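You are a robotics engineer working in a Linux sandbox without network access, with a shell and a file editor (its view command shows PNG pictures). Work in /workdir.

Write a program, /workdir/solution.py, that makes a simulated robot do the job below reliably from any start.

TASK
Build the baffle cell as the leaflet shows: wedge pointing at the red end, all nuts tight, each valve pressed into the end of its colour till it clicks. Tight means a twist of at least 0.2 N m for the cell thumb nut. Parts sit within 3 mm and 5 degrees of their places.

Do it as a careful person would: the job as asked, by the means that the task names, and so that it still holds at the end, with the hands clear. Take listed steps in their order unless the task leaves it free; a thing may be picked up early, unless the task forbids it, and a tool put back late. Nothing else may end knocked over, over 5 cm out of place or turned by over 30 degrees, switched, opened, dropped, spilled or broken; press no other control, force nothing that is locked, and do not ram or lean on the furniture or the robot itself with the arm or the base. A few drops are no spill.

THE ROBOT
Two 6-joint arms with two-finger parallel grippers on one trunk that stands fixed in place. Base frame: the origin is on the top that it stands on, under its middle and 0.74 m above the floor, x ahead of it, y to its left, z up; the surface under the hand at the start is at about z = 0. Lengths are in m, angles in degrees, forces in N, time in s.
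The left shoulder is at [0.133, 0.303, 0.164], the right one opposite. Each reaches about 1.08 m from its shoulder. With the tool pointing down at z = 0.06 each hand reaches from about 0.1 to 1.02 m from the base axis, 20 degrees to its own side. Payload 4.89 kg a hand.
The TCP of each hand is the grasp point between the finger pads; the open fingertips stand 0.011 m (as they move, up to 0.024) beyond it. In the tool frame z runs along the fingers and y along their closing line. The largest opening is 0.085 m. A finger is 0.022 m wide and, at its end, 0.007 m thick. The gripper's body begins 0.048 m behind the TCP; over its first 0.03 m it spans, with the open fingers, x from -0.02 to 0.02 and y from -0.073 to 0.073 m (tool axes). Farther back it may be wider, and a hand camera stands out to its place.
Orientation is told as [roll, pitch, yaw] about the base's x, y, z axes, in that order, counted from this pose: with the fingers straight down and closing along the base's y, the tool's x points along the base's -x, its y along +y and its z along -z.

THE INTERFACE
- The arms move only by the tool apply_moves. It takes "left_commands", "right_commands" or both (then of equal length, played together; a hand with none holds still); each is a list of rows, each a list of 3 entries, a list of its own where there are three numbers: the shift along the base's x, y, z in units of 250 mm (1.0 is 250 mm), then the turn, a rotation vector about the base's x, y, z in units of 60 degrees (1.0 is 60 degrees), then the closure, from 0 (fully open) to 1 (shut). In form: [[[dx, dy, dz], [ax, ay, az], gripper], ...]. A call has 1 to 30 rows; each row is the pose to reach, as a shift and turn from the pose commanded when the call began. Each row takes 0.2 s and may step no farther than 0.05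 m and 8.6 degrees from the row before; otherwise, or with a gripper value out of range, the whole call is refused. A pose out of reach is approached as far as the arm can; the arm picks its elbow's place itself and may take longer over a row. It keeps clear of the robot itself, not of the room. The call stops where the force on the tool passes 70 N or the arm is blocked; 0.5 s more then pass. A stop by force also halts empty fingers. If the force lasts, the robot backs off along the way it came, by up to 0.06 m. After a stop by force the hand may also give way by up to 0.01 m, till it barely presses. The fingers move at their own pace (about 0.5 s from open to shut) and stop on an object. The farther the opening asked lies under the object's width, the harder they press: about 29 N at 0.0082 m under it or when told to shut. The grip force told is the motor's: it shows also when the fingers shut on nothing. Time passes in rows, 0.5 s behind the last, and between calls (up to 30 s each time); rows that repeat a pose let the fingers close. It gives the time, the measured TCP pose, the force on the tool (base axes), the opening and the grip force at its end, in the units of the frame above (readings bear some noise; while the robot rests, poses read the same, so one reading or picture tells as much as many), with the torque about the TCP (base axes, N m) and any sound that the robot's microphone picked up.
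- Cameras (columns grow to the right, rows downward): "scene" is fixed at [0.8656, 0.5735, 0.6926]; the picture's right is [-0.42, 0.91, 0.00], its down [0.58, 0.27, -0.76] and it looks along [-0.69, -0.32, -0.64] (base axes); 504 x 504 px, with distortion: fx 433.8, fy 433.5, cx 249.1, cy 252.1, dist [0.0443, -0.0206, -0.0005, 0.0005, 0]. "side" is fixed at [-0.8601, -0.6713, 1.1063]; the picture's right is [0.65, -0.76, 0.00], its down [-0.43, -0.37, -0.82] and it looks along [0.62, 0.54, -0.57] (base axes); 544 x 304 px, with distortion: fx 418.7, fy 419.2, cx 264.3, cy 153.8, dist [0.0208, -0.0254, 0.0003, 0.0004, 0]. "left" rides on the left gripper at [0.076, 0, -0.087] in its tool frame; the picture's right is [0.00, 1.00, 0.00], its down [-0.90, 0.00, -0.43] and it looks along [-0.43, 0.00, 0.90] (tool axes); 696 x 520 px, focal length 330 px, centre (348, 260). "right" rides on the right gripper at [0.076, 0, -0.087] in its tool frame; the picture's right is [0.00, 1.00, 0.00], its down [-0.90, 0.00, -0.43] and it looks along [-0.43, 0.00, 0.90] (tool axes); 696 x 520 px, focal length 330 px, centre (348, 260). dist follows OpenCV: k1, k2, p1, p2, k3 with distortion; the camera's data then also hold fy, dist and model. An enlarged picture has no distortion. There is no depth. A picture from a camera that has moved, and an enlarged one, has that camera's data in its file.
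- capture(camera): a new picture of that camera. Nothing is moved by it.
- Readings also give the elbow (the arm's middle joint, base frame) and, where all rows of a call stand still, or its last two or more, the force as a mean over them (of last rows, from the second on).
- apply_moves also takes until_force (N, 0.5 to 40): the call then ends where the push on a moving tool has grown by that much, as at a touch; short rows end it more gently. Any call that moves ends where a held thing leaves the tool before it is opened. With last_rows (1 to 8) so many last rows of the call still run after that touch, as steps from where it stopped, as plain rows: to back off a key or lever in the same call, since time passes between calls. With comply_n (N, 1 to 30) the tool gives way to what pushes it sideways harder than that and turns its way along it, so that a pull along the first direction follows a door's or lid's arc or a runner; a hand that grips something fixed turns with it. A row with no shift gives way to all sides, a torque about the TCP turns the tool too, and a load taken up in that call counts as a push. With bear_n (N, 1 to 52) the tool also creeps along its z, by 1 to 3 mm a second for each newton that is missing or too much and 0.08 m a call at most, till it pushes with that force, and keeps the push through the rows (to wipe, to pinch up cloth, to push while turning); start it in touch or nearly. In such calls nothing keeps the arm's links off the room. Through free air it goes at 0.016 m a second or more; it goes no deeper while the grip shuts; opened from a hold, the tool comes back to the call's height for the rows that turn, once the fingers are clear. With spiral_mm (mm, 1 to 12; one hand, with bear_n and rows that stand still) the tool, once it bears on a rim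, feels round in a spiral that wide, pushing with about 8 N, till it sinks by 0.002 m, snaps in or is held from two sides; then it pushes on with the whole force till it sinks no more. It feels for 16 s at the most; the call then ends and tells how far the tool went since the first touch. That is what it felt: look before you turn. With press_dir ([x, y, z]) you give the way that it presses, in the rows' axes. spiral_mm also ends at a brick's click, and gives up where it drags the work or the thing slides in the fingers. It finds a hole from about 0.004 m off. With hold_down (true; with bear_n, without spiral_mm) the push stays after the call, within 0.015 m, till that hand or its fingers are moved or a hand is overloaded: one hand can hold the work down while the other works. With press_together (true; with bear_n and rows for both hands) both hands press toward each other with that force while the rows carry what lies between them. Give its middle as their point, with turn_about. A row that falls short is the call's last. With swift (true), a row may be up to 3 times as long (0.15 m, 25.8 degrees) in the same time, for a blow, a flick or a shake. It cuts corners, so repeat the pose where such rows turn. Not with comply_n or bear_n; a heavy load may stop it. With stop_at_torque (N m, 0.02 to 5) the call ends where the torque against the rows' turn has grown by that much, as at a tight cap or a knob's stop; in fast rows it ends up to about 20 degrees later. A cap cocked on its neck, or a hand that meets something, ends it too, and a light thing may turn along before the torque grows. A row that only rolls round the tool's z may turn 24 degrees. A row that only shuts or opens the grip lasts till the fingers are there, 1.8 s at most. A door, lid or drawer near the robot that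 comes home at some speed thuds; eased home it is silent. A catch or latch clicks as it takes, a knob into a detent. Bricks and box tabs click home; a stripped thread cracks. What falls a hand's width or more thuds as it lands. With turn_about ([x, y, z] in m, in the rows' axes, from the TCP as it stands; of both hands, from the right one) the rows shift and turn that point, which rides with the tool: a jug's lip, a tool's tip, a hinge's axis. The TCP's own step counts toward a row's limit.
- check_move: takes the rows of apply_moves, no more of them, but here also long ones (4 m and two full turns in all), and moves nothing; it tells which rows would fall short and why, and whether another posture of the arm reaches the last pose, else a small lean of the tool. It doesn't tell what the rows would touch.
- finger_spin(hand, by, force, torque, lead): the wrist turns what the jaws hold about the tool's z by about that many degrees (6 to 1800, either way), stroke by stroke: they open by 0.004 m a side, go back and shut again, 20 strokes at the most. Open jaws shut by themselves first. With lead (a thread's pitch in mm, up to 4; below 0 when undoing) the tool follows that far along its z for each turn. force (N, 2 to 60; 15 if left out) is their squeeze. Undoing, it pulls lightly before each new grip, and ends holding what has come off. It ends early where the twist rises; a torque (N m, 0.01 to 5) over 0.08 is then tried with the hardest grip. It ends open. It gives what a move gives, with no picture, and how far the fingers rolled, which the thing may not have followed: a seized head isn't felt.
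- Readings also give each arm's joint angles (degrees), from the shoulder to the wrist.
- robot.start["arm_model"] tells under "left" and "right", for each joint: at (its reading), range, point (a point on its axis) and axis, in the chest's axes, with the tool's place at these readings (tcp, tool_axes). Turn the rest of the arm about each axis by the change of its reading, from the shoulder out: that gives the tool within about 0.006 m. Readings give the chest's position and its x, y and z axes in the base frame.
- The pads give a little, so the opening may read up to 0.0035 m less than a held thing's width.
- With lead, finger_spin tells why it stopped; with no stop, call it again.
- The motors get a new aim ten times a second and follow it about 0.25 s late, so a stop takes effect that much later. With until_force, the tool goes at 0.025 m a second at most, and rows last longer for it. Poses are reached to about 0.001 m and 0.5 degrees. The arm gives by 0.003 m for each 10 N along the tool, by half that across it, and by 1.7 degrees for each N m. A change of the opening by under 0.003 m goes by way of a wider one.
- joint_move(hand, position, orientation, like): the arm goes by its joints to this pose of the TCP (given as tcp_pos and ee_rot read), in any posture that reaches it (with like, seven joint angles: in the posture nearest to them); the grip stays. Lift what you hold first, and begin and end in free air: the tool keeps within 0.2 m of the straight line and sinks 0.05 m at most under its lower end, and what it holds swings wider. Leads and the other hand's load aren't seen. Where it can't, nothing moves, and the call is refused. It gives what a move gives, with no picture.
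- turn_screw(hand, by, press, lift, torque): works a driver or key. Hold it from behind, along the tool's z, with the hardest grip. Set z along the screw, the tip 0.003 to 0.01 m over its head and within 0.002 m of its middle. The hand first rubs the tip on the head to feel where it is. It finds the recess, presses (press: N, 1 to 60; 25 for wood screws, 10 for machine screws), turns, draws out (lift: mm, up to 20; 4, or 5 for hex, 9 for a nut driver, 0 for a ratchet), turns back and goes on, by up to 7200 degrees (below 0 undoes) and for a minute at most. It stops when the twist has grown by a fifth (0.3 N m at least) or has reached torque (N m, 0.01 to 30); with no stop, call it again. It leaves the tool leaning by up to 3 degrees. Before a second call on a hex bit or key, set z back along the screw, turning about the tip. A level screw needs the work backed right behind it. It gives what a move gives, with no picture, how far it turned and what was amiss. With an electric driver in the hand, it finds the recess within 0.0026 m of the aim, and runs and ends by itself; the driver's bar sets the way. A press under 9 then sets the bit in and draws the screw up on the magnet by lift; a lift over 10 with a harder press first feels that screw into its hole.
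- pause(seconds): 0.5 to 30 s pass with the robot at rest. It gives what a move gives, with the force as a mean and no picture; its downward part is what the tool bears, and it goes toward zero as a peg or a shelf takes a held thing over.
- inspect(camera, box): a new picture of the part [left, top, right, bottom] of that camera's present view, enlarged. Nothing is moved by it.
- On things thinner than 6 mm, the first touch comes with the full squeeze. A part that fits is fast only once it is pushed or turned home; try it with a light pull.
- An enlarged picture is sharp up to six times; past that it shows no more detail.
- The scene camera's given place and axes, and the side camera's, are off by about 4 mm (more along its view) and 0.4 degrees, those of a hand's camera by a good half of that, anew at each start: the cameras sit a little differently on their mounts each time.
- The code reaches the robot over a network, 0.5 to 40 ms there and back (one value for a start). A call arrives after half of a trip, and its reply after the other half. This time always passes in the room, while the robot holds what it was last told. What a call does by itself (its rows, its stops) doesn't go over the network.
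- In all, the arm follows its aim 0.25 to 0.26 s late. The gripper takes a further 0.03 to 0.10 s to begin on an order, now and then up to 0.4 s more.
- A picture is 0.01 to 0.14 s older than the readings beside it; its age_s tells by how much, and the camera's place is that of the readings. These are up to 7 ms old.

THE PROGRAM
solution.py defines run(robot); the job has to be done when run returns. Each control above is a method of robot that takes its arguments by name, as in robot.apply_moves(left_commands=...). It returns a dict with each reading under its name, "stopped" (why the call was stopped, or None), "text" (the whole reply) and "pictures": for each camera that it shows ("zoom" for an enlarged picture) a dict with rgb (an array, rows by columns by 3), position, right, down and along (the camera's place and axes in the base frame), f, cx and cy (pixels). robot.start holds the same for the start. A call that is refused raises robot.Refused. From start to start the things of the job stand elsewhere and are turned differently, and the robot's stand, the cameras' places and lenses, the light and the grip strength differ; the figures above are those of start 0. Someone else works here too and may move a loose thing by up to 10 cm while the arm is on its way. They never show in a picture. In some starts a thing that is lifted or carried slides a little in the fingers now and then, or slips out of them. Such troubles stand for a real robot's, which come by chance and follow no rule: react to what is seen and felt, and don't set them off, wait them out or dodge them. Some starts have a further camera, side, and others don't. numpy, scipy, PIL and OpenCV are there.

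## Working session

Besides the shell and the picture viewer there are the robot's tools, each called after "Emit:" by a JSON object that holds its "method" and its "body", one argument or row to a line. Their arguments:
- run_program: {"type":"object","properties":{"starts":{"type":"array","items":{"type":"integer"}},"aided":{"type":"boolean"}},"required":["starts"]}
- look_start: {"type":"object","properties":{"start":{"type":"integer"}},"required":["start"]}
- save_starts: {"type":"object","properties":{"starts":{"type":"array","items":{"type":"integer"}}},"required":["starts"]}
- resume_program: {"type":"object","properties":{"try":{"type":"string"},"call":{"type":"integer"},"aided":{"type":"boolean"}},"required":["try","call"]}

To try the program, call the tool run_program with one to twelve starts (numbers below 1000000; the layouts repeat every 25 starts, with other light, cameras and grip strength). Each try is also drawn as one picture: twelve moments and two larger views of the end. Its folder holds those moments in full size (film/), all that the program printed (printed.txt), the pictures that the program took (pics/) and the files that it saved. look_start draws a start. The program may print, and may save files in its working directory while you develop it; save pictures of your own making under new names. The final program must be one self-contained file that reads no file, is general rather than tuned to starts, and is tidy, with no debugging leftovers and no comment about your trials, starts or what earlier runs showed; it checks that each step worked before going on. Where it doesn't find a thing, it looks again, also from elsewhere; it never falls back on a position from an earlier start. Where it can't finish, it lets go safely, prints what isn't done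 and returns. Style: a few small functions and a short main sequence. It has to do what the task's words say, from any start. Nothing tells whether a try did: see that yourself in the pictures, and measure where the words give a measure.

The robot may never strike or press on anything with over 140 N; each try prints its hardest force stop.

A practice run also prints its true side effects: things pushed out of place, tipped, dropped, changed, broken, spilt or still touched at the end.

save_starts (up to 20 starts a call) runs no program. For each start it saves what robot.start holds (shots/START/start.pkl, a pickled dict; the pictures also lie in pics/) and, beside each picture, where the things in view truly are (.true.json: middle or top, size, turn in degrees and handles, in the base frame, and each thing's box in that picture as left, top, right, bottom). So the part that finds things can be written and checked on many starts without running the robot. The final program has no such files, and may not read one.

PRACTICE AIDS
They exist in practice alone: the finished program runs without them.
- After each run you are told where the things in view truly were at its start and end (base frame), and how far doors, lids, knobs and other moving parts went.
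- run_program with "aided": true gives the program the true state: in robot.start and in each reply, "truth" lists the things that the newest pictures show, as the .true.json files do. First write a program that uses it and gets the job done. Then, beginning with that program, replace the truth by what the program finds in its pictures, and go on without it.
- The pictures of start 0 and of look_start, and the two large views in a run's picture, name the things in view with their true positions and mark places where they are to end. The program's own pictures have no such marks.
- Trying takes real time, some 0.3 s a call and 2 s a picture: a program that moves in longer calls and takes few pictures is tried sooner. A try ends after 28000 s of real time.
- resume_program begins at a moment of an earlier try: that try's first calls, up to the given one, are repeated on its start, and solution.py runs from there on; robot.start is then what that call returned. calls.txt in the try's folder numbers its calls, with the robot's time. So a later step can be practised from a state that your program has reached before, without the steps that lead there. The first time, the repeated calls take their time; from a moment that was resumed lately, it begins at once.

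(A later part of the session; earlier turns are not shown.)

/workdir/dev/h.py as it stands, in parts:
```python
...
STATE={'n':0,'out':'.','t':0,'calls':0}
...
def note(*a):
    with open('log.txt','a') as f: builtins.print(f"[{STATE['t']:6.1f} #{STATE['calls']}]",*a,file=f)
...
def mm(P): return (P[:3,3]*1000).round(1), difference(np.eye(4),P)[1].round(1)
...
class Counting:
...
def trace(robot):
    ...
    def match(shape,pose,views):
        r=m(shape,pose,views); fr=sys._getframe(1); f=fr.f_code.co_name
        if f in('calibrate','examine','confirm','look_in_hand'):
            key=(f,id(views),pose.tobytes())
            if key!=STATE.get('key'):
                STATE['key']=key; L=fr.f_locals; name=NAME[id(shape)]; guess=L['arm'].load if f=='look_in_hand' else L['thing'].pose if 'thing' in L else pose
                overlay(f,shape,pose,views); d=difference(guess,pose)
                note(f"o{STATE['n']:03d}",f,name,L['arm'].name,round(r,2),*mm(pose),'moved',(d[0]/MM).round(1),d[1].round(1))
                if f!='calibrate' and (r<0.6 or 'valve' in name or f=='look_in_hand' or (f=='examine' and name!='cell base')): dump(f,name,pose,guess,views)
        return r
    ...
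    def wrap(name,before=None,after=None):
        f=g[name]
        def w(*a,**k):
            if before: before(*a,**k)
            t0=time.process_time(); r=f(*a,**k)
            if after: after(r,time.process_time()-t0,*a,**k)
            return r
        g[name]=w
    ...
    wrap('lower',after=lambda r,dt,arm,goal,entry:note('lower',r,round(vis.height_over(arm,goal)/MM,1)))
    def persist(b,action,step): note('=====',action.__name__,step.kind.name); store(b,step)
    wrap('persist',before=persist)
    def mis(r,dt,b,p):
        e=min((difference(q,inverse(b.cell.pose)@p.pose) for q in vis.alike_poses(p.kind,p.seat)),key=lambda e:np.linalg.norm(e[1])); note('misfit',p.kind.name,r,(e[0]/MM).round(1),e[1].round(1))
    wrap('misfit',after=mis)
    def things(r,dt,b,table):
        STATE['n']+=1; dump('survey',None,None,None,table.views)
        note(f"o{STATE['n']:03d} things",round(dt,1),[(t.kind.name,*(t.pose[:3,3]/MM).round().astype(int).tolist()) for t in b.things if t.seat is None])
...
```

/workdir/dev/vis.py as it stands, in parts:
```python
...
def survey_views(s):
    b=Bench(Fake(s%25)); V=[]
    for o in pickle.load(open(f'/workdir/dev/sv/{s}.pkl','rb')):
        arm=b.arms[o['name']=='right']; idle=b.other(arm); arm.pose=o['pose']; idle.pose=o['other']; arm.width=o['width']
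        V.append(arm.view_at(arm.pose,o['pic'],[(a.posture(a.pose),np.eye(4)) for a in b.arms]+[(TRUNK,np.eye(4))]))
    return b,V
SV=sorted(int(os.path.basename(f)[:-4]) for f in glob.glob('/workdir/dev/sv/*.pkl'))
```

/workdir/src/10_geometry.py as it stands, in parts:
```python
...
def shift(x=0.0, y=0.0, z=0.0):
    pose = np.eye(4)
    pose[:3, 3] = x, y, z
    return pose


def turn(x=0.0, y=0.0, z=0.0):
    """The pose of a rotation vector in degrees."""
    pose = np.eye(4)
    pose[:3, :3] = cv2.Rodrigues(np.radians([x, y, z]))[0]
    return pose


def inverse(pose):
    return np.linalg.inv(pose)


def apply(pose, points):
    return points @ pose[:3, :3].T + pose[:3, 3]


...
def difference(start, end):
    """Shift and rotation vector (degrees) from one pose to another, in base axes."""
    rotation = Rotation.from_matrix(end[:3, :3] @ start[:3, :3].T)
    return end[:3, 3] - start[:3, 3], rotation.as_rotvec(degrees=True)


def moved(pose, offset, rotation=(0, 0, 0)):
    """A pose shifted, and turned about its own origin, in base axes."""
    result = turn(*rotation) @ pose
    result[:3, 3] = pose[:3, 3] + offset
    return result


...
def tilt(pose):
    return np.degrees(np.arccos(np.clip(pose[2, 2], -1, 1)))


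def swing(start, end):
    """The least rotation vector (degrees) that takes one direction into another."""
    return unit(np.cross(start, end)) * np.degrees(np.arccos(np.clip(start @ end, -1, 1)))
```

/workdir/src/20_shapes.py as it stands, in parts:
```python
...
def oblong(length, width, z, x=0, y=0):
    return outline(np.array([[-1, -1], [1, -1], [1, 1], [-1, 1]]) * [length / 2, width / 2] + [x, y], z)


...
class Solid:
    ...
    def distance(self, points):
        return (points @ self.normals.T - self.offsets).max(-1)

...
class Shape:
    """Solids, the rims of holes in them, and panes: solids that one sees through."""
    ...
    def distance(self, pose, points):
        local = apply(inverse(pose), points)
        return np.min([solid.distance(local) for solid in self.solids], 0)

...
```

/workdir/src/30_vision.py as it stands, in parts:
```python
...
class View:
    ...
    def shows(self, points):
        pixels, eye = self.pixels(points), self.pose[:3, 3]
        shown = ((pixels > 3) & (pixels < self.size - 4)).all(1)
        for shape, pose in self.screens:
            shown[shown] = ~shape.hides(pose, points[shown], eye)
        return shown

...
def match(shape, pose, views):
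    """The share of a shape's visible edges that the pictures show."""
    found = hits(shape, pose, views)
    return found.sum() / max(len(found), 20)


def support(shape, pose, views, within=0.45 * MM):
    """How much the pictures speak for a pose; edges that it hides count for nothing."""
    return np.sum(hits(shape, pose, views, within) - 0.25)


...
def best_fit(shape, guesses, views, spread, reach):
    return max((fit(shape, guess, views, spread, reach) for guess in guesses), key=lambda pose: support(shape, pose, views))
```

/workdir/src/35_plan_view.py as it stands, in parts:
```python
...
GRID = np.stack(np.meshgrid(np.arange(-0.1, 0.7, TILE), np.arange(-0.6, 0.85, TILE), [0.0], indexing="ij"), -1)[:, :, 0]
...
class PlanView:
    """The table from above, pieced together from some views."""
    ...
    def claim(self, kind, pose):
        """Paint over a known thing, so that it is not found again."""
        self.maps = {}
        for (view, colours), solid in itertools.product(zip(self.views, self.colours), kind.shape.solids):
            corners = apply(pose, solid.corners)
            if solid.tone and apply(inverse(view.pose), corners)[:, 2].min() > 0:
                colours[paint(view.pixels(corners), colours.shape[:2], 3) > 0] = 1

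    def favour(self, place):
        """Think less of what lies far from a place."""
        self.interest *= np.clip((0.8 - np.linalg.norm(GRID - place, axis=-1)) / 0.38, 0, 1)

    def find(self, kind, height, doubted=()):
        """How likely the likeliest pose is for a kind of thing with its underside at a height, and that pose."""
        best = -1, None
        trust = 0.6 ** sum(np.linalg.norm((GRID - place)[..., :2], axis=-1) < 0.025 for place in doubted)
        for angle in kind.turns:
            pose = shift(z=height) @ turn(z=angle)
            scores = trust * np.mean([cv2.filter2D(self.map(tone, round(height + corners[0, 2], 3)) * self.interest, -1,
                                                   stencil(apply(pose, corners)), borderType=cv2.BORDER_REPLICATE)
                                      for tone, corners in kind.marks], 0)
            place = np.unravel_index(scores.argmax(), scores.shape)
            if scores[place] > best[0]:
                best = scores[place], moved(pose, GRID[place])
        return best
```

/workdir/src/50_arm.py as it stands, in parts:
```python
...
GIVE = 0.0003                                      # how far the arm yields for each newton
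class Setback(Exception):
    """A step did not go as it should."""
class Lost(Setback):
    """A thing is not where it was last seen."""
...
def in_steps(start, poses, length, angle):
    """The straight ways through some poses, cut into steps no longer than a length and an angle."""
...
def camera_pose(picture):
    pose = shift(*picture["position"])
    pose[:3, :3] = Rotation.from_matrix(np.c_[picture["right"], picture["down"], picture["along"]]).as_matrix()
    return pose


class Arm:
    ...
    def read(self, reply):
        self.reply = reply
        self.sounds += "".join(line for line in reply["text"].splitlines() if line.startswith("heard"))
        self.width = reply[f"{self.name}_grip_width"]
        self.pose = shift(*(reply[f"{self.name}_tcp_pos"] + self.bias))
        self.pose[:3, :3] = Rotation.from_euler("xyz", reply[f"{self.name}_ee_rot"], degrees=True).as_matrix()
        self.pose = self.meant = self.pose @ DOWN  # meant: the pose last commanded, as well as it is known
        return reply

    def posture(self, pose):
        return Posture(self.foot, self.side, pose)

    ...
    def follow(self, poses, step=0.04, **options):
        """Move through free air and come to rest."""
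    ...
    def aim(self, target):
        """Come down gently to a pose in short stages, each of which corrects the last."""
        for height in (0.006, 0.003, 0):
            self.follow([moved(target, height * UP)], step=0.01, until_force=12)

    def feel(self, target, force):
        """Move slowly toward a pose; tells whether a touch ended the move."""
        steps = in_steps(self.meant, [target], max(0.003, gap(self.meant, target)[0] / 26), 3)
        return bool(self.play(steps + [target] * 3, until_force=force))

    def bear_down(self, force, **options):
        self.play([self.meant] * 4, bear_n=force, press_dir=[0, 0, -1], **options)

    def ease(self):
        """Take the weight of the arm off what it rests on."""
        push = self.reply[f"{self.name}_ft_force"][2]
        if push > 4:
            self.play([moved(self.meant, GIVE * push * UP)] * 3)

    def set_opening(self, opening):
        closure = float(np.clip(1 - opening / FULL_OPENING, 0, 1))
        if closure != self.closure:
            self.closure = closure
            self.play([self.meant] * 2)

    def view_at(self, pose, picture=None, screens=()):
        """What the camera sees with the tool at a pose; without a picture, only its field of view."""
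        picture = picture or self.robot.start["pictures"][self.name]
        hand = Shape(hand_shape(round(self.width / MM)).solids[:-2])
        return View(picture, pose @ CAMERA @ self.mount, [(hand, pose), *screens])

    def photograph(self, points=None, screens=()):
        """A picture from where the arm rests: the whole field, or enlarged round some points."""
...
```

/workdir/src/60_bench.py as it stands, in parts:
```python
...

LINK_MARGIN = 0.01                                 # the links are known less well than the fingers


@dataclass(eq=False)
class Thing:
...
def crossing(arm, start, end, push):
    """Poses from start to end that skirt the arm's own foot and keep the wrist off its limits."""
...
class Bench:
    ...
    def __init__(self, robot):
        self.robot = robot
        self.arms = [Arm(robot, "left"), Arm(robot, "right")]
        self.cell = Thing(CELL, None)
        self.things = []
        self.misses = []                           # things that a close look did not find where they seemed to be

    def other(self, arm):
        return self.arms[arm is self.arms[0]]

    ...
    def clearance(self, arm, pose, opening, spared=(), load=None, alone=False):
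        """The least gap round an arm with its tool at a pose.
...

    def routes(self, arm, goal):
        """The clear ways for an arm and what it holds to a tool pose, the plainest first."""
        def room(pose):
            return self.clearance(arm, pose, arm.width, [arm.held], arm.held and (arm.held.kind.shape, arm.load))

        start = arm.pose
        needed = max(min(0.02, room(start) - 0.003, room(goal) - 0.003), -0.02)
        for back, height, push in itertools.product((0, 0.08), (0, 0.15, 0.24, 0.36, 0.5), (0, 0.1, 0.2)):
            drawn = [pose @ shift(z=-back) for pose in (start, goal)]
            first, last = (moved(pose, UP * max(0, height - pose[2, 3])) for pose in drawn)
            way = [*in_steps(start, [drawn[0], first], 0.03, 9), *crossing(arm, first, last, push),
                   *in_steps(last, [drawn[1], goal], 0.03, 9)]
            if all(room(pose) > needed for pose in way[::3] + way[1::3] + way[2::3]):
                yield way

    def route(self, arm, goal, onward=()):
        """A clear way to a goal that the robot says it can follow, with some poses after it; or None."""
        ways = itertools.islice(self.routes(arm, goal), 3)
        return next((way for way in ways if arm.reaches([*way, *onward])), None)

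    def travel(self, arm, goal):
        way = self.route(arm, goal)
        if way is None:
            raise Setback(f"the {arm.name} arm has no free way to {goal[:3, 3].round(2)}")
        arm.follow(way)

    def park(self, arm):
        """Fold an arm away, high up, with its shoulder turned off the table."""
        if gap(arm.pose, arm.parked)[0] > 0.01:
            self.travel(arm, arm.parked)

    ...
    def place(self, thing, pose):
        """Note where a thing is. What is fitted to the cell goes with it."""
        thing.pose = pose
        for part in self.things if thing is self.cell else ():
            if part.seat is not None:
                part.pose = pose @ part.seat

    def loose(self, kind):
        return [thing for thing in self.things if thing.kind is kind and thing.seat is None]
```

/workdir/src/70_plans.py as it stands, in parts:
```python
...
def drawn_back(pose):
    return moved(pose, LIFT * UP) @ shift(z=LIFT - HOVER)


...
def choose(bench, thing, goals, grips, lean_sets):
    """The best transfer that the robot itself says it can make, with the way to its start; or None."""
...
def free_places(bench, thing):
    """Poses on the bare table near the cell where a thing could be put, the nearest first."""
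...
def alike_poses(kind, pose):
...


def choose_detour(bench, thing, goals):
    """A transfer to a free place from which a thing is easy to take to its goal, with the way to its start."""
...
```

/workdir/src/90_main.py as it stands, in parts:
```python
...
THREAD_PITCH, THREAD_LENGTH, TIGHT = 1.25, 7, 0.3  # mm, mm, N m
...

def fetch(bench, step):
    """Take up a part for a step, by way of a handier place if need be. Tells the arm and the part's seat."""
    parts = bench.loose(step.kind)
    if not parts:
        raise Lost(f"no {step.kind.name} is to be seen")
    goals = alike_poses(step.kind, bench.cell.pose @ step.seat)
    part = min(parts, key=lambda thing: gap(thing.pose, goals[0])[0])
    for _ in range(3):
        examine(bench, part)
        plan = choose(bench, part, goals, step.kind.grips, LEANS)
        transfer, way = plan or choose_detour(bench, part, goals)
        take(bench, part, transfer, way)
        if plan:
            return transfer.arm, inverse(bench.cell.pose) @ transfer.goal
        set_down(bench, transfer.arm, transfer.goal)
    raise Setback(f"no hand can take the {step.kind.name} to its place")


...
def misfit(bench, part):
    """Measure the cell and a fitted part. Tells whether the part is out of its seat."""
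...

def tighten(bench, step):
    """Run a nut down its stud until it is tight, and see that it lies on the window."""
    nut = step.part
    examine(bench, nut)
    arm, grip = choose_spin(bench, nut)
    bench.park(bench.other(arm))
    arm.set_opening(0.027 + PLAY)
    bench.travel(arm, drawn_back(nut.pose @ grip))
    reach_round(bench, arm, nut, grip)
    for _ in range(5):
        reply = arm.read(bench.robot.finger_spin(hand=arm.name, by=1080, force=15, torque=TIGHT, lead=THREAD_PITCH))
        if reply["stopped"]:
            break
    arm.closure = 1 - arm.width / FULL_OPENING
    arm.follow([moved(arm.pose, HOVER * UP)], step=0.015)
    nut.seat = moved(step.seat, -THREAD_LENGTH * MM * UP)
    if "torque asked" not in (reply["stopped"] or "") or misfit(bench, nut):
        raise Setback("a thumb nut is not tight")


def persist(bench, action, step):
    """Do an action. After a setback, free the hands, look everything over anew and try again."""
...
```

```bash
cd /workdir; cp -r src /tmp/src_019; python3 - <<'E'
import re
def sub(f,a,b,n=1):
    s=open(f).read(); assert s.count(a)>=1,(f,a); s=s.replace(a,b) if n==0 else s.replace(a,b,n); open(f,'w').write(s)
A='src/50_arm.py'
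sub(A,"""        self.pose = self.meant = self.pose @ DOWN  # meant: the pose last commanded, as well as it is known
        return reply
""","""        self.pose = self.meant = self.pose @ DOWN  # meant: the pose last commanded, as well as it is known
        if self.held:
            self.held.pose = self.pose @ self.load
        return reply
""")
B='src/60_bench.py'
sub(B,'''    def routes(self, arm, goal):
        """The clear ways for an arm and what it holds to a tool pose, the plainest first."""
        def room(pose):
            return self.clearance(arm, pose, arm.width, [arm.held], arm.held and (arm.held.kind.shape, arm.load))

        start = arm.pose
        needed = max(min(0.02, room(start) - 0.003, room(goal) - 0.003), -0.02)
        for back, height, push in itertools.product((0, 0.08), (0, 0.15, 0.24, 0.36, 0.5), (0, 0.1, 0.2)):
            drawn = [pose @ shift(z=-back) for pose in (start, goal)]
            first, last = (moved(pose, UP * max(0, height - pose[2, 3])) for pose in drawn)
            way = [*in_steps(start, [drawn[0], first], 0.03, 9), *crossing(arm, first, last, push),
                   *in_steps(last, [drawn[1], goal], 0.03, 9)]
            if all(room(pose) > needed for pose in way[::3] + way[1::3] + way[2::3]):
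                yield way
''','''    def room(self, arm, pose, alone=False):
        """The clearance of an arm with its fingers as they stand, and with what they hold."""
        load = arm.held and (arm.held.kind.shape, arm.load)
        return self.clearance(arm, pose, arm.width, [arm.held], load, alone)

    def routes(self, arm, goal):
        """The clear ways for an arm to a tool pose, the roomiest and plainest first."""
        start = arm.pose
        at_ends = max(min(self.room(arm, start), self.room(arm, goal)) - 0.003, -0.02)
        margins = sorted({min(margin, at_ends) for margin in (0.02, 0.008)}, reverse=True)
        for margin, back, height, push in itertools.product(margins, (0, 0.08), CROSSING_HEIGHTS, (0, 0.1, 0.2)):
            drawn = [pose @ shift(z=-back) for pose in (start, goal)]
            first, last = (moved(pose, UP * max(0, height - pose[2, 3])) for pose in drawn)
            way = [*in_steps(start, [drawn[0], first], 0.03, 9), *crossing(arm, first, last, push),
                   *in_steps(last, [drawn[1], goal], 0.03, 9)]
            if all(self.room(arm, pose) > margin for pose in way[::3] + way[1::3] + way[2::3]):
                yield way
''')
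sub(B,"""LINK_MARGIN = 0.01                                 # the links are known less well than the fingers
""","""LINK_MARGIN = 0.01                                 # the links are known less well than the fingers
CROSSING_HEIGHTS = 0, 0.12, 0.16, 0.24, 0.36, 0.5
""")
E
cat > src/65_looking.py <<'E'
# ---------------------------------------------------------------- looking at things

FLAT = (5, 5, 0, 0, 0, 3)                          # spreads for fit(): sliding on the table, and free
LOOSE = (8, 8, 4, 4, 4, 15)
RECOGNISED = 0.45                                  # the least match that shows a thing to be there


def surroundings(thing, margin):
    """Points round a thing, for a picture that takes in a margin."""
    corners = apply(thing.pose, thing.kind.shape.corners)
    return np.vstack([corners + margin * np.array(way) for way in itertools.product((-1, 1), (-1, 1), (0,))])


def close_ups(bench, arm, thing, margin):
    """Enlarged pictures of a thing: one, or one of each end of the cell."""
    if thing is bench.cell:
        frames = [apply(thing.pose, oblong(70, 120, 25, x)) for x in (-120, 120)]
    else:
        frames = [surroundings(thing, margin)]
    return [arm.photograph(frame, bench.screens(thing)) for frame in frames]


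def viewpoints(bench, arm, thing, height, end):
    """The clear tool poses from which an arm's camera sees a thing from a height: all (0) or one end (-1, 1)."""
    edges, screens = thing.kind.shape.edges[::5, :3], bench.screens(thing)[2:]
    edges = apply(thing.pose, edges[edges[:, 0] * end >= 0])
    found = []
    for slant, yaw in itertools.product((0.75, 0.4) if thing.kind in VALVES else (0.33, 0.55), range(0, 360, 30)):
        seen_at = CAMERA[:3, 3] + height * np.array([-slant, 0, 1])
        pose = shift(*edges.mean(0)) @ turn(z=yaw) @ DOWN @ shift(*-seen_at)
        if bench.room(arm, pose, alone=True) > 0.015:
            view = arm.view_at(pose, screens=[(arm.posture(pose), np.eye(4)), *screens])
            found.append((view.shows(edges).mean(), pose))
        if yaw == 330 and sum(share > 0.65 for share, _ in found) > 5:
            break
    enough = 0.65 * max([0.5] + [share for share, _ in found])
    return [pose for share, pose in found if share > enough]


def walk_round(bench, arm, thing, stations, margin=0.015):
    """Close-ups of a thing from some stations (height, end), each from another side. One list for each."""
    bench.park(bench.other(arm))
    if not arm.held:
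        arm.set_opening(FULL_OPENING)
    visited = []

    def effort(pose):
        novelty = min([gap(pose, earlier)[1] for earlier in visited] + [90])
        return abs(arm.posture(pose).roll - arm.posture(arm.pose).roll) - 4 * novelty

    for station in stations:
        poses = sorted(viewpoints(bench, arm, thing, *station), key=effort)
        way = next(filter(None, (bench.route(arm, pose) for pose in poses[:4])), None)
        if way:
            arm.follow(way)
            visited.append(arm.pose)
            yield close_ups(bench, arm, thing, margin)


def calibrate(bench, arm):
    """Learn how an arm's camera sits by looking at the cell from far and near, and from several sides."""
    cell = bench.cell
    views = sum(walk_round(bench, arm, cell, ((0.3, 0), (0.15, -1), (0.28, 1), (0.15, 1), (0.28, -1))), [])
    if len(views) < 6:
        raise Setback(f"the {arm.name} camera has too few views of the cell")
    pose = fit(CELL.shape, cell.pose, views, FLAT, 0.012, camera_spread=(3, 3, 3, 0.4, 0.4, 0.4))
    if match(CELL.shape, pose, views) < RECOGNISED:
        raise Lost("the cell base is not where it was")
    bench.place(cell, pose)
    arm.mount, arm.calibrated = inverse(camera_pose(views[0].picture)) @ views[0].pose, True


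def recognise_valve(shape, guess, views):
    """A valve may stand, lean or lie: its cap tells its axis, and the rest how it is turned about that."""
    def about_cap(pose, *turns):
        poses = [pose @ to_cap @ first @ second @ inverse(to_cap) for first, second in itertools.product(*turns)]
        return [pose for pose in poses if tilt(pose) < 115]

    def best_of(poses):
        poses.sort(key=lambda pose: -support(shape, pose, views, MM))
        return best_fit(shape, poses[:6], views, LOOSE, 0.0015)

    cap, to_cap = Shape(shape.solids[:1]), shift(z=0.05)
    upright = fit(cap, shift(*(guess @ to_cap)[:3, 3]) @ inverse(to_cap), views, (10, 10, 20, 0, 0, 0), 0.012)
    starts = about_cap(upright, [turn(z=heading) for heading in range(0, 360, 45)], [turn(y=50), turn(y=95)])
    pose = best_fit(cap, [upright, *starts], views, (8, 8, 8, 20, 20, 20), 0.004)
    nudges = [turn(x, y) for x in (-5, 0, 5) for y in (-5, 0, 5)]
    pose = best_of(about_cap(pose, [*nudges, *[turn(x=180) @ nudge for nudge in nudges]],
                             [turn(z=angle) for angle in range(0, 90, 15)]))
    pose = best_of(about_cap(pose, nudges[4:5], [turn(z=angle) for angle in range(0, 360, 10)]))
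    return best_of(about_cap(pose, nudges, [turn(z=angle) for angle in range(0, 360, 90)]))


def recognise(kind, guess, views):
    """The pose of a thing that some views show near a guess."""
    if kind is CELL:
        return fit(kind.shape, guess, views, FLAT, 0.012)
    if kind in VALVES:
        pose = recognise_valve(kind.shape, guess, views)
    else:
        turns = range(0, 360, 30) if kind is WEDGE else (0,)
        pose = best_fit(kind.shape, [guess @ turn(z=angle) for angle in turns], views, LOOSE, 0.008)
    if tilt(pose) < 3:
        pose = moved(pose, UP * -pose[2, 3] * (pose[2, 3] < 2 * MM), swing(pose[:3, 2], UP))
        pose = fit(kind.shape, pose, views, FLAT, 0.002)
    return pose


def examine(bench, thing, arms=None):
    """Measure a thing from two sides, with the arm that is better placed for it."""
    def awkwardness(arm):
        parked = gap(arm.pose, arm.parked)[0] < 0.01
        return abs(np.linalg.norm((thing.pose[:3, 3] - arm.foot)[:2]) - 0.55) + 0.25 * parked

    stations = [(0.24 if thing is bench.cell else 0.2, 0)] * 2
    for arm in arms or sorted(bench.arms, key=awkwardness):
        stops = list(walk_round(bench, arm, thing, stations, 0.045 if thing.kind in VALVES else 0.015))
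        if len(stops) > 1:
            views = sum(stops, [])
            pose = recognise(thing.kind, thing.pose, views)
            if match(thing.kind.shape, pose, views) > RECOGNISED:
                return bench.place(thing, pose)
    bench.misses.append(Thing(thing.kind, thing.pose))
    raise Lost(f"the {thing.kind.name} is not where it was")


def confirm(bench, arm, thing, spread=FLAT):
    """Look at a thing from where the arm rests, and follow a small shift of it."""
    views = close_ups(bench, arm, thing, 0.008)
    pose = fit(thing.kind.shape, thing.pose, views, spread, 0.004)
    if match(thing.kind.shape, pose, views) < RECOGNISED:
        raise Lost(f"the {thing.kind.name} is not where it was")
    bench.place(thing, pose)


def overview(bench, attempt):
    """The table as both cameras see it from high up; each attempt looks from other places."""
    views = []
    for arm in bench.arms[::-1]:
        bench.park(bench.other(arm))
        arm.set_opening(FULL_OPENING)
        for y in (0.3, 0.02, -0.27) if arm.side > 0 else (0.62, 0.3, 0):
            x = (0.33, 0.39, 0.27)[attempt % 3]
            bench.travel(arm, shift(x, -arm.side * y, 0.36) @ turn(z=arm.side * 90) @ DOWN)
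            screens = [(each.posture(each.pose), np.eye(4)) for each in bench.arms]
            views.append(arm.photograph(screens=[*screens, (TRUNK, np.eye(4))]))
    return PlanView(views)


def note_things(bench, table):
    """Note where the cell and the loose things are in a plan view, be they on the table or on the cell."""
    bench.place(bench.cell, table.find(CELL, 0)[1])
    table.favour(bench.cell.pose[:3, 3])
    bench.things = [bench.cell] + [thing for thing in bench.things if thing.seat is not None]
    on_cell = CELL.shape.distance(bench.cell.pose, GRID + 0.006 * UP) < 0
    wanted = list(INVENTORY)
    for thing in bench.things:
        table.claim(thing.kind, thing.pose)
        wanted.remove(thing.kind)
    for kind in wanted:
        misses = [miss.pose[:3, 3] for miss in bench.misses if miss.kind is kind]
        trust = 0.6 ** sum(np.linalg.norm((GRID - place)[..., :2], axis=-1) < 0.025 for place in misses)
        if kind in VALVES:
            levels = [(height, 1) for height in (0.004, -0.02, -0.04, 0.024)]
        else:
            levels = [(0, ~on_cell)] + [(height, 0.8 * on_cell) for height in (0.013, 0.026, 0.04) if bench.handled[kind]]
        score, pose = max((table.find(kind, height, trust * where) for height, where in levels), key=lambda found: found[0])
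        if score > 0.05:
            bench.things.append(Thing(kind, pose))
            table.claim(kind, pose)


def survey(bench, attempt):
    """Find everything afresh. The valves get a close look at once, as they may stand or lie."""
    note_things(bench, overview(bench, attempt))
    if all(arm.calibrated for arm in bench.arms):
        examine(bench, bench.cell)
    for arm in bench.arms:
        if not arm.calibrated:
            calibrate(bench, arm)
    for valve in bench.loose(RED_VALVE) + bench.loose(BLUE_VALVE):
        with suppress(Lost):
            examine(bench, valve)
E
python3 - <<'E'
def sub(f,a,b,n=1):
    s=open(f).read(); assert s.count(a)>=1,(f,a); s=s.replace(a,b,n); open(f,'w').write(s)
L='/workdir/src/65_looking.py'
sub(L,"""            levels = [(0, ~on_cell)] + [(height, 0.8 * on_cell) for height in (0.013, 0.026, 0.04) if bench.handled[kind]]
""","""            levels = [(0, ~on_cell)] + [(z, 0.8 * on_cell) for z in (0.013, 0.026, 0.04) if kind in bench.handled]
""")
P='/workdir/src/35_plan_view.py'
sub(P,"def find(self, kind, height, doubted=()):","def find(self, kind, height, trust=1):")
sub(P,"""        trust = 0.6 ** sum(np.linalg.norm((GRID - place)[..., :2], axis=-1) < 0.025 for place in doubted)
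""","")
B='/workdir/src/60_bench.py'
sub(B,"""        self.misses = []  ""","""        self.handled = set()                       # the kinds of part that a hand has lifted
        self.misses = []  """)
E
cat > src/80_handling.py <<'E'
# ---------------------------------------------------------------- taking and placing

def holds(arm):
    """Whether the fingers stand as far apart as one of the held thing's grips is wide."""
    return any(abs(arm.width - width * MM + 0.001) < 0.004 for _, _, width in arm.held.kind.grips)


def check_hold(arm):
    if not holds(arm):
        raise Lost(f"the {arm.held.kind.name} is not in the hand")


def look_in_hand(arm):
    """Measure how the held thing sits in the fingers."""
    check_hold(arm)
    thing, shape = arm.held, arm.held.kind.shape
    views = [arm.view_at(np.eye(4), arm.photograph(surroundings(thing, 0.008)).picture)]
    load = fit(shape, arm.load, views, (2, 1, 0.3, 0.3, 1, 2), 0.002)
    if gap(load, arm.load)[0] > 1.2 * MM or match(shape, load, views) < RECOGNISED + 0.1:
        load = fit(shape, arm.load, views, (6, 1, 6, 1, 10, 4), 0.008)
    if match(shape, load, views) < RECOGNISED:
        raise Setback(f"the {thing.kind.name} sits badly in the hand")
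    arm.load, thing.pose = load, arm.pose @ load


def reach_round(bench, arm, thing, grip):
    """From close above a thing, bring the open fingers down on both sides of it."""
    confirm(bench, arm, thing)
    grasp = thing.pose @ grip
    arm.aim(moved(grasp, LIFT * UP))
    if arm.feel(grasp, 6):
        if gap(arm.pose, grasp)[0] > 0.003:
            raise Setback(f"the fingers met something beside the {thing.kind.name}")
        arm.follow([moved(arm.pose, MM * UP)])
    confirm(bench, arm, thing)


def take(bench, thing, transfer, way):
    arm = transfer.arm
    arm.follow(way)
    reach_round(bench, arm, thing, transfer.grip)
    arm.set_opening(0)
    arm.held, arm.load = thing, inverse(arm.pose) @ thing.pose
    bench.handled.add(thing.kind)
    check_hold(arm)
    grasp = arm.meant
    if arm.feel(moved(grasp, LIFT * UP), 10):
        check_hold(arm)
        let_go(arm)
        raise Setback(f"the {thing.kind.name} does not come free")
    arm.follow([drawn_back(grasp)], step=0.015)
    check_hold(arm)


def holding_at(arm, pose, height=0.0):
    """The tool pose that puts the held thing a height over a pose."""
    return moved(pose, height * UP) @ inverse(arm.load)


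def height_over(arm, pose):
    return arm.held.pose[2, 3] - pose[2, 3]


def let_go(arm):
    arm.ease()
    arm.held = None
    arm.set_opening(arm.width + PLAY / 2 + 0.001)
    arm.follow([moved(arm.pose, LIFT * UP), drawn_back(arm.pose)], step=0.015)


def set_down(bench, arm, pose):
    """Stand the held thing on the table."""
    bench.travel(arm, holding_at(arm, pose, HOVER))
    with suppress(Setback):
        look_in_hand(arm)
    arm.follow([holding_at(arm, pose, HOVER - 0.01)])
    if not arm.feel(holding_at(arm, pose, 0.006), 4):
        arm.feel(holding_at(arm, pose, -0.002), 3)
    let_go(arm)


def put_aside(bench, arm):
    """Stand the held thing on the nearest free place that the hand gets to."""
    thing = arm.held
    for pose in free_places(bench, thing):
        if (bench.clearance(arm, holding_at(arm, pose, 0.003), arm.width + PLAY / 2, [thing]) > 0.002
                and bench.route(arm, holding_at(arm, pose, HOVER), [holding_at(arm, pose)] * 2)):
            return set_down(bench, arm, pose)
    raise Setback(f"there is no place to put the {thing.kind.name} down")


def free_hands(bench):
    """After a setback: draw the hands up out of the work, and put down what they hold."""
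    for arm in bench.arms:
        if arm.held and not holds(arm):
            arm.held = None
        if arm.pose[2, 3] < 0.13:
            arm.ease()
            if arm.feel(moved(arm.pose, (0.13 - arm.pose[2, 3]) * UP), 12) and arm.held:
                let_go(arm)
        if arm.held:
            put_aside(bench, arm)
E
python3 - <<'E'
def sub(f,a,b,n=1):
    s=open(f).read(); assert s.count(a)>=1,(f,a); s=s.replace(a,b,n); open(f,'w').write(s)
f='/workdir/src/90_main.py'
s=open(f).read()
a=s.index('def fetch'); b=s.index('def tighten')
s=s[:a]+'''def sits_at(part, goal):
    """Whether a part, as last seen, is in a place: not beside it, not resting higher, and not turned."""
    offset, rotation = difference(goal, part.pose)
    rise = (apply(part.pose, part.kind.shape.corners) - apply(goal, part.kind.shape.corners))[:, 2].max()
    return np.hypot(*offset[:2]) < 2.5 * MM and rise < 2.5 * MM and (part.kind is NUT or abs(rotation[2]) < 4.5)


def present(bench, arm, seat, entry):
    """Bring the held part to just over its entry, by a fresh look at it and at the cell. Tells its goal."""
    over = max(entry + 0.02, 0.04)
    bench.travel(arm, holding_at(arm, bench.cell.pose @ seat, over))
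    try:
        confirm(bench, arm, bench.cell, (0.3, 0.3, 0, 0, 0, 0.08))
    except Lost:
        examine(bench, bench.cell, [arm])
        bench.travel(arm, holding_at(arm, bench.cell.pose @ seat, over))
    look_in_hand(arm)
    goal = bench.cell.pose @ seat
    arm.aim(holding_at(arm, goal, entry + 0.003))
    return goal


def lower(arm, goal, entry):
    """Lower the held part onto its goal, pushing harder while it stops short; a valve until it clicks.

    Where it rests on the entry, it feels round for the way in. Tells whether it is home.
    """
    arm.sounds, above = "", holding_at(arm, goal, height_over(arm, goal))
    for force in (5, 10, 16, 24):
        arm.feel(moved(above, -(height_over(arm, goal) + MM + GIVE * force) * UP), force)
        check_hold(arm)
        if height_over(arm, goal) > entry - 0.003:
            arm.bear_down(8, spiral_mm=3)
            if height_over(arm, goal) > entry - 0.002:
                return False
        if "snap" in arm.sounds if arm.held.kind in VALVES else height_over(arm, goal) < 1.5 * MM:
            return True
        above = arm.pose
    return False


def insert(bench, arm, seat, entry):
    """Put the held part into its seat and let go of it."""
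    for _ in range(3):
        goal = present(bench, arm, seat, entry)
        if lower(arm, goal, entry):
            arm.held.seat = seat
            return let_go(arm)
        arm.ease()
        if arm.feel(moved(arm.pose, (entry + 0.02 - height_over(arm, goal)) * UP), 12):
            break
        examine(bench, bench.cell, [arm])
    raise Setback(f"the {arm.held.kind.name} does not go into its place")


def bring(bench, part, step):
    """Take a loose part to its seat if a hand can, and else to a handier place."""
    goals = alike_poses(part.kind, bench.cell.pose @ step.seat)
    plan = choose(bench, part, goals, part.kind.grips, LEANS)
    transfer, way = plan or choose_detour(bench, part, goals)
    take(bench, part, transfer, way)
    if plan:
        insert(bench, transfer.arm, inverse(bench.cell.pose) @ transfer.goal, step.entry)
        examine(bench, bench.cell)
    else:
        set_down(bench, transfer.arm, transfer.goal)


def fit_part(bench, step):
    """Bring the nearest part of a step's kind to its place, until a look shows that it sits right."""
    if step.part not in bench.things:
        parts = bench.loose(step.kind)
        if not parts:
            raise Lost(f"no {step.kind.name} is to be seen")
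        step.part = min(parts, key=lambda part: gap(part.pose, bench.cell.pose @ step.seat)[0])
    part = step.part
    for _ in range(4):
        examine(bench, part)
        seats = [seat for seat in alike_poses(part.kind, step.seat) if sits_at(part, bench.cell.pose @ seat)]
        if seats and (part.seat is not None or part.kind not in VALVES):
            part.seat = seats[0]
            return
        part.seat = None
        bring(bench, part, step)
    raise Setback(f"the {part.kind.name} does not sit right")


'''+s[b:]
open(f,'w').write(s)
sub(f,'''    nut.seat = moved(step.seat, -THREAD_LENGTH * MM * UP)
    if "torque asked" not in (reply["stopped"] or "") or misfit(bench, nut):
        raise Setback("a thumb nut is not tight")
''','''    nut.seat = moved(step.seat, -THREAD_LENGTH * MM * UP)
    examine(bench, bench.cell)
    examine(bench, nut)
    if "torque asked" not in (reply["stopped"] or "") or not sits_at(nut, bench.cell.pose @ nut.seat):
        raise Setback("a thumb nut is not tight")
''')
E
sed -n 1,200p src/90_main.py | head -5
```

```text
# ---------------------------------------------------------------- the leaflet's steps

ATTEMPTS = 6
THREAD_PITCH, THREAD_LENGTH, TIGHT = 1.25, 7, 0.3  # mm, mm, N m
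```

```bash
cd /workdir; python3 - <<'E'
def sub(f,a,b,n=1):
    s=open(f).read(); assert s.count(a)>=1,(f,a); s=s.replace(a,b,n); open(f,'w').write(s)
sub('src/90_main.py',"        if seats and (part.seat is not None or part.kind not in VALVES):\n","        if seats:\n")
H='dev/h.py'
sub(H,'''    def mis(r,dt,b,p):
        e=min((difference(q,inverse(b.cell.pose)@p.pose) for q in vis.alike_poses(p.kind,p.seat)),key=lambda e:np.linalg.norm(e[1])); note('misfit',p.kind.name,r,(e[0]/MM).round(1),e[1].round(1))
    wrap('misfit',after=mis)
''','''    def mis(r,dt,p,goal):
        e=difference(np.eye(4),inverse(goal)@p.pose)
        if np.linalg.norm(e[0])<0.015 and abs(e[1][2])<(7.5 if p.kind is vis.NUT else 90): note('sits',p.kind.name,r,(e[0]/MM).round(1),e[1].round(1))
    wrap('sits_at',after=mis)
    wrap('calibrate',after=lambda r,dt,b,a:note('mount',a.name,*mm(a.mount)[:1],difference(np.eye(4),a.mount)[1].round(2)))
''')
sub(H,"if f!='calibrate' and (r<0.6 or","if (f=='calibrate' or r<0.6 or")
sub(H,"def persist(b,action,step): note(","def persist(b,action,step): STATE['bench']=b; STATE.setdefault('steps',[]).append(step); note(")
E
cat > dev/sol_dev.py <<'E'
import sys
sys.path.insert(0,'/workdir/dev')
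import h,vis
def run(robot):
    vis.run(h.trace(robot))
    b=h.STATE['bench']; steps=list(dict.fromkeys(h.STATE['steps']))
    if len(steps)==12 and steps[-1].part and steps[-1].part.seat is not None and int(robot.start['right_tcp_pos'][0]*1e4)%2:
        try:
            for s in steps[6:8]:
                h.note('===== again'); vis.tighten(b,s)
            for a in b.arms: b.park(a)
        except vis.Setback as e: print(e)
E
cp dev/sol_dev.py solution.py; cd dev; cat t6.py; python3 - <<'E'
from h import *
import time
for s in SV[:2]:
    b,V=survey_views(s); t=time.time(); note_things(b,PlanView(V)); print(time.time()-t,[(t.kind.name,*(t.pose[:3,3]/MM).round().astype(int).tolist()) for t in b.things])
    for arm in b.arms:
        b.other(arm).pose=b.other(arm).parked
        print([len(viewpoints(b,arm,b.cell,*st)) for st in ((0.3, 0), (0.15, -1), (0.28, 1), (0.15, 1), (0.28, -1),(.24,0))])
E
```

```text
from vis import *
import time
for s in SV:
    t0=time.time(); b,V=survey_views(s); T=true_things(layout(s)); pv=PlanView(V); out=[]
    for k,n in [(CELL,1),(LEAFLET,1),(STRIP,2),(WEDGE,1),(DIAMOND,1),(BAR,1),(NUT,4),(RED_VALVE,1),(BLUE_VALVE,1),(WINDOW,1),(STAND,1)]:
        r=''
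        for i in range(n):
            sc,P=max((pv.find(k,h) for h in ((0.004,-0.02,-0.04) if 'valve' in k.name else (0,))),key=lambda a:a[0])
            t=min([t for t in T if t.kind is k],key=lambda t:gap(t.pose,P)[0])
            a=min(gap(t.pose,P@turn(z=x))[1] for x in k.alike) if len(k.turns)>1 else 0
            r+=f"{sc*100:.0f}:{np.linalg.norm((t.pose-P)[:2,3])*1000:.0f}"+(f"/{a:.0f}" if len(k.turns)>1 else '')+(f"h{P[2,3]*1000:.0f}" if 'valve' in k.name else '')+' '; pv.claim(k,P); k is CELL and pv.favour(P[:3,3])
        out.append(k.name[:3]+' '+r+(f"({pv.find(k,0.004*('valve' in k.name))[0]*100:.0f})" if k not in (CELL,WINDOW,STAND) else ''))
    print(s,' | '.join(out),round(time.time()-t0))
12.422120809555054 [('cell base', 308, 300, 0), ('leaflet', 506, 210, 0), ('spacer strip', 200, 573, 0), ('spacer strip', 194, 408, 0), ('wedge baffle', 83, 99, 0), ('diamond baffle', 128, 189, 0), ('bar baffle', 29, 123, 0), ('thumb nut', 182, -84, 0), ('thumb nut', 368, 126, 0), ('thumb nut', 188, 165, 0), ('thumb nut', 248, 15, 0), ('red valve', 413, 261, 4), ('blue valve', 419, 405, 4), ('window', 410, 591, 0), ('fitting stand', 416, 375, 0)]
[11, 11, 11, 11, 11, 11]
[11, 7, 11, 11, 4, 11]
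11.983536958694458 [('cell base', 236, 291, 0), ('leaflet', 524, 306, 0), ('spacer strip', 251, 570, 0), ('spacer strip', 119, 612, 0), ('wedge baffle', 371, -57, 0), ('diamond baffle', 215, 105, 0), ('bar baffle', 257, 15, 0), ('thumb nut', 275, 93, 0), ('thumb nut', 167, 45, 0), ('thumb nut', 434, 303, 0), ('thumb nut', 479, 123, 0), ('red valve', 359, 297, 4), ('blue valve', 461, 312, -40), ('window', 371, 609, 0), ('fitting stand', 413, 393, 0)]
[11, 11, 6, 0, 11, 11]
[11, 11, 6, 9, 11, 11]
```

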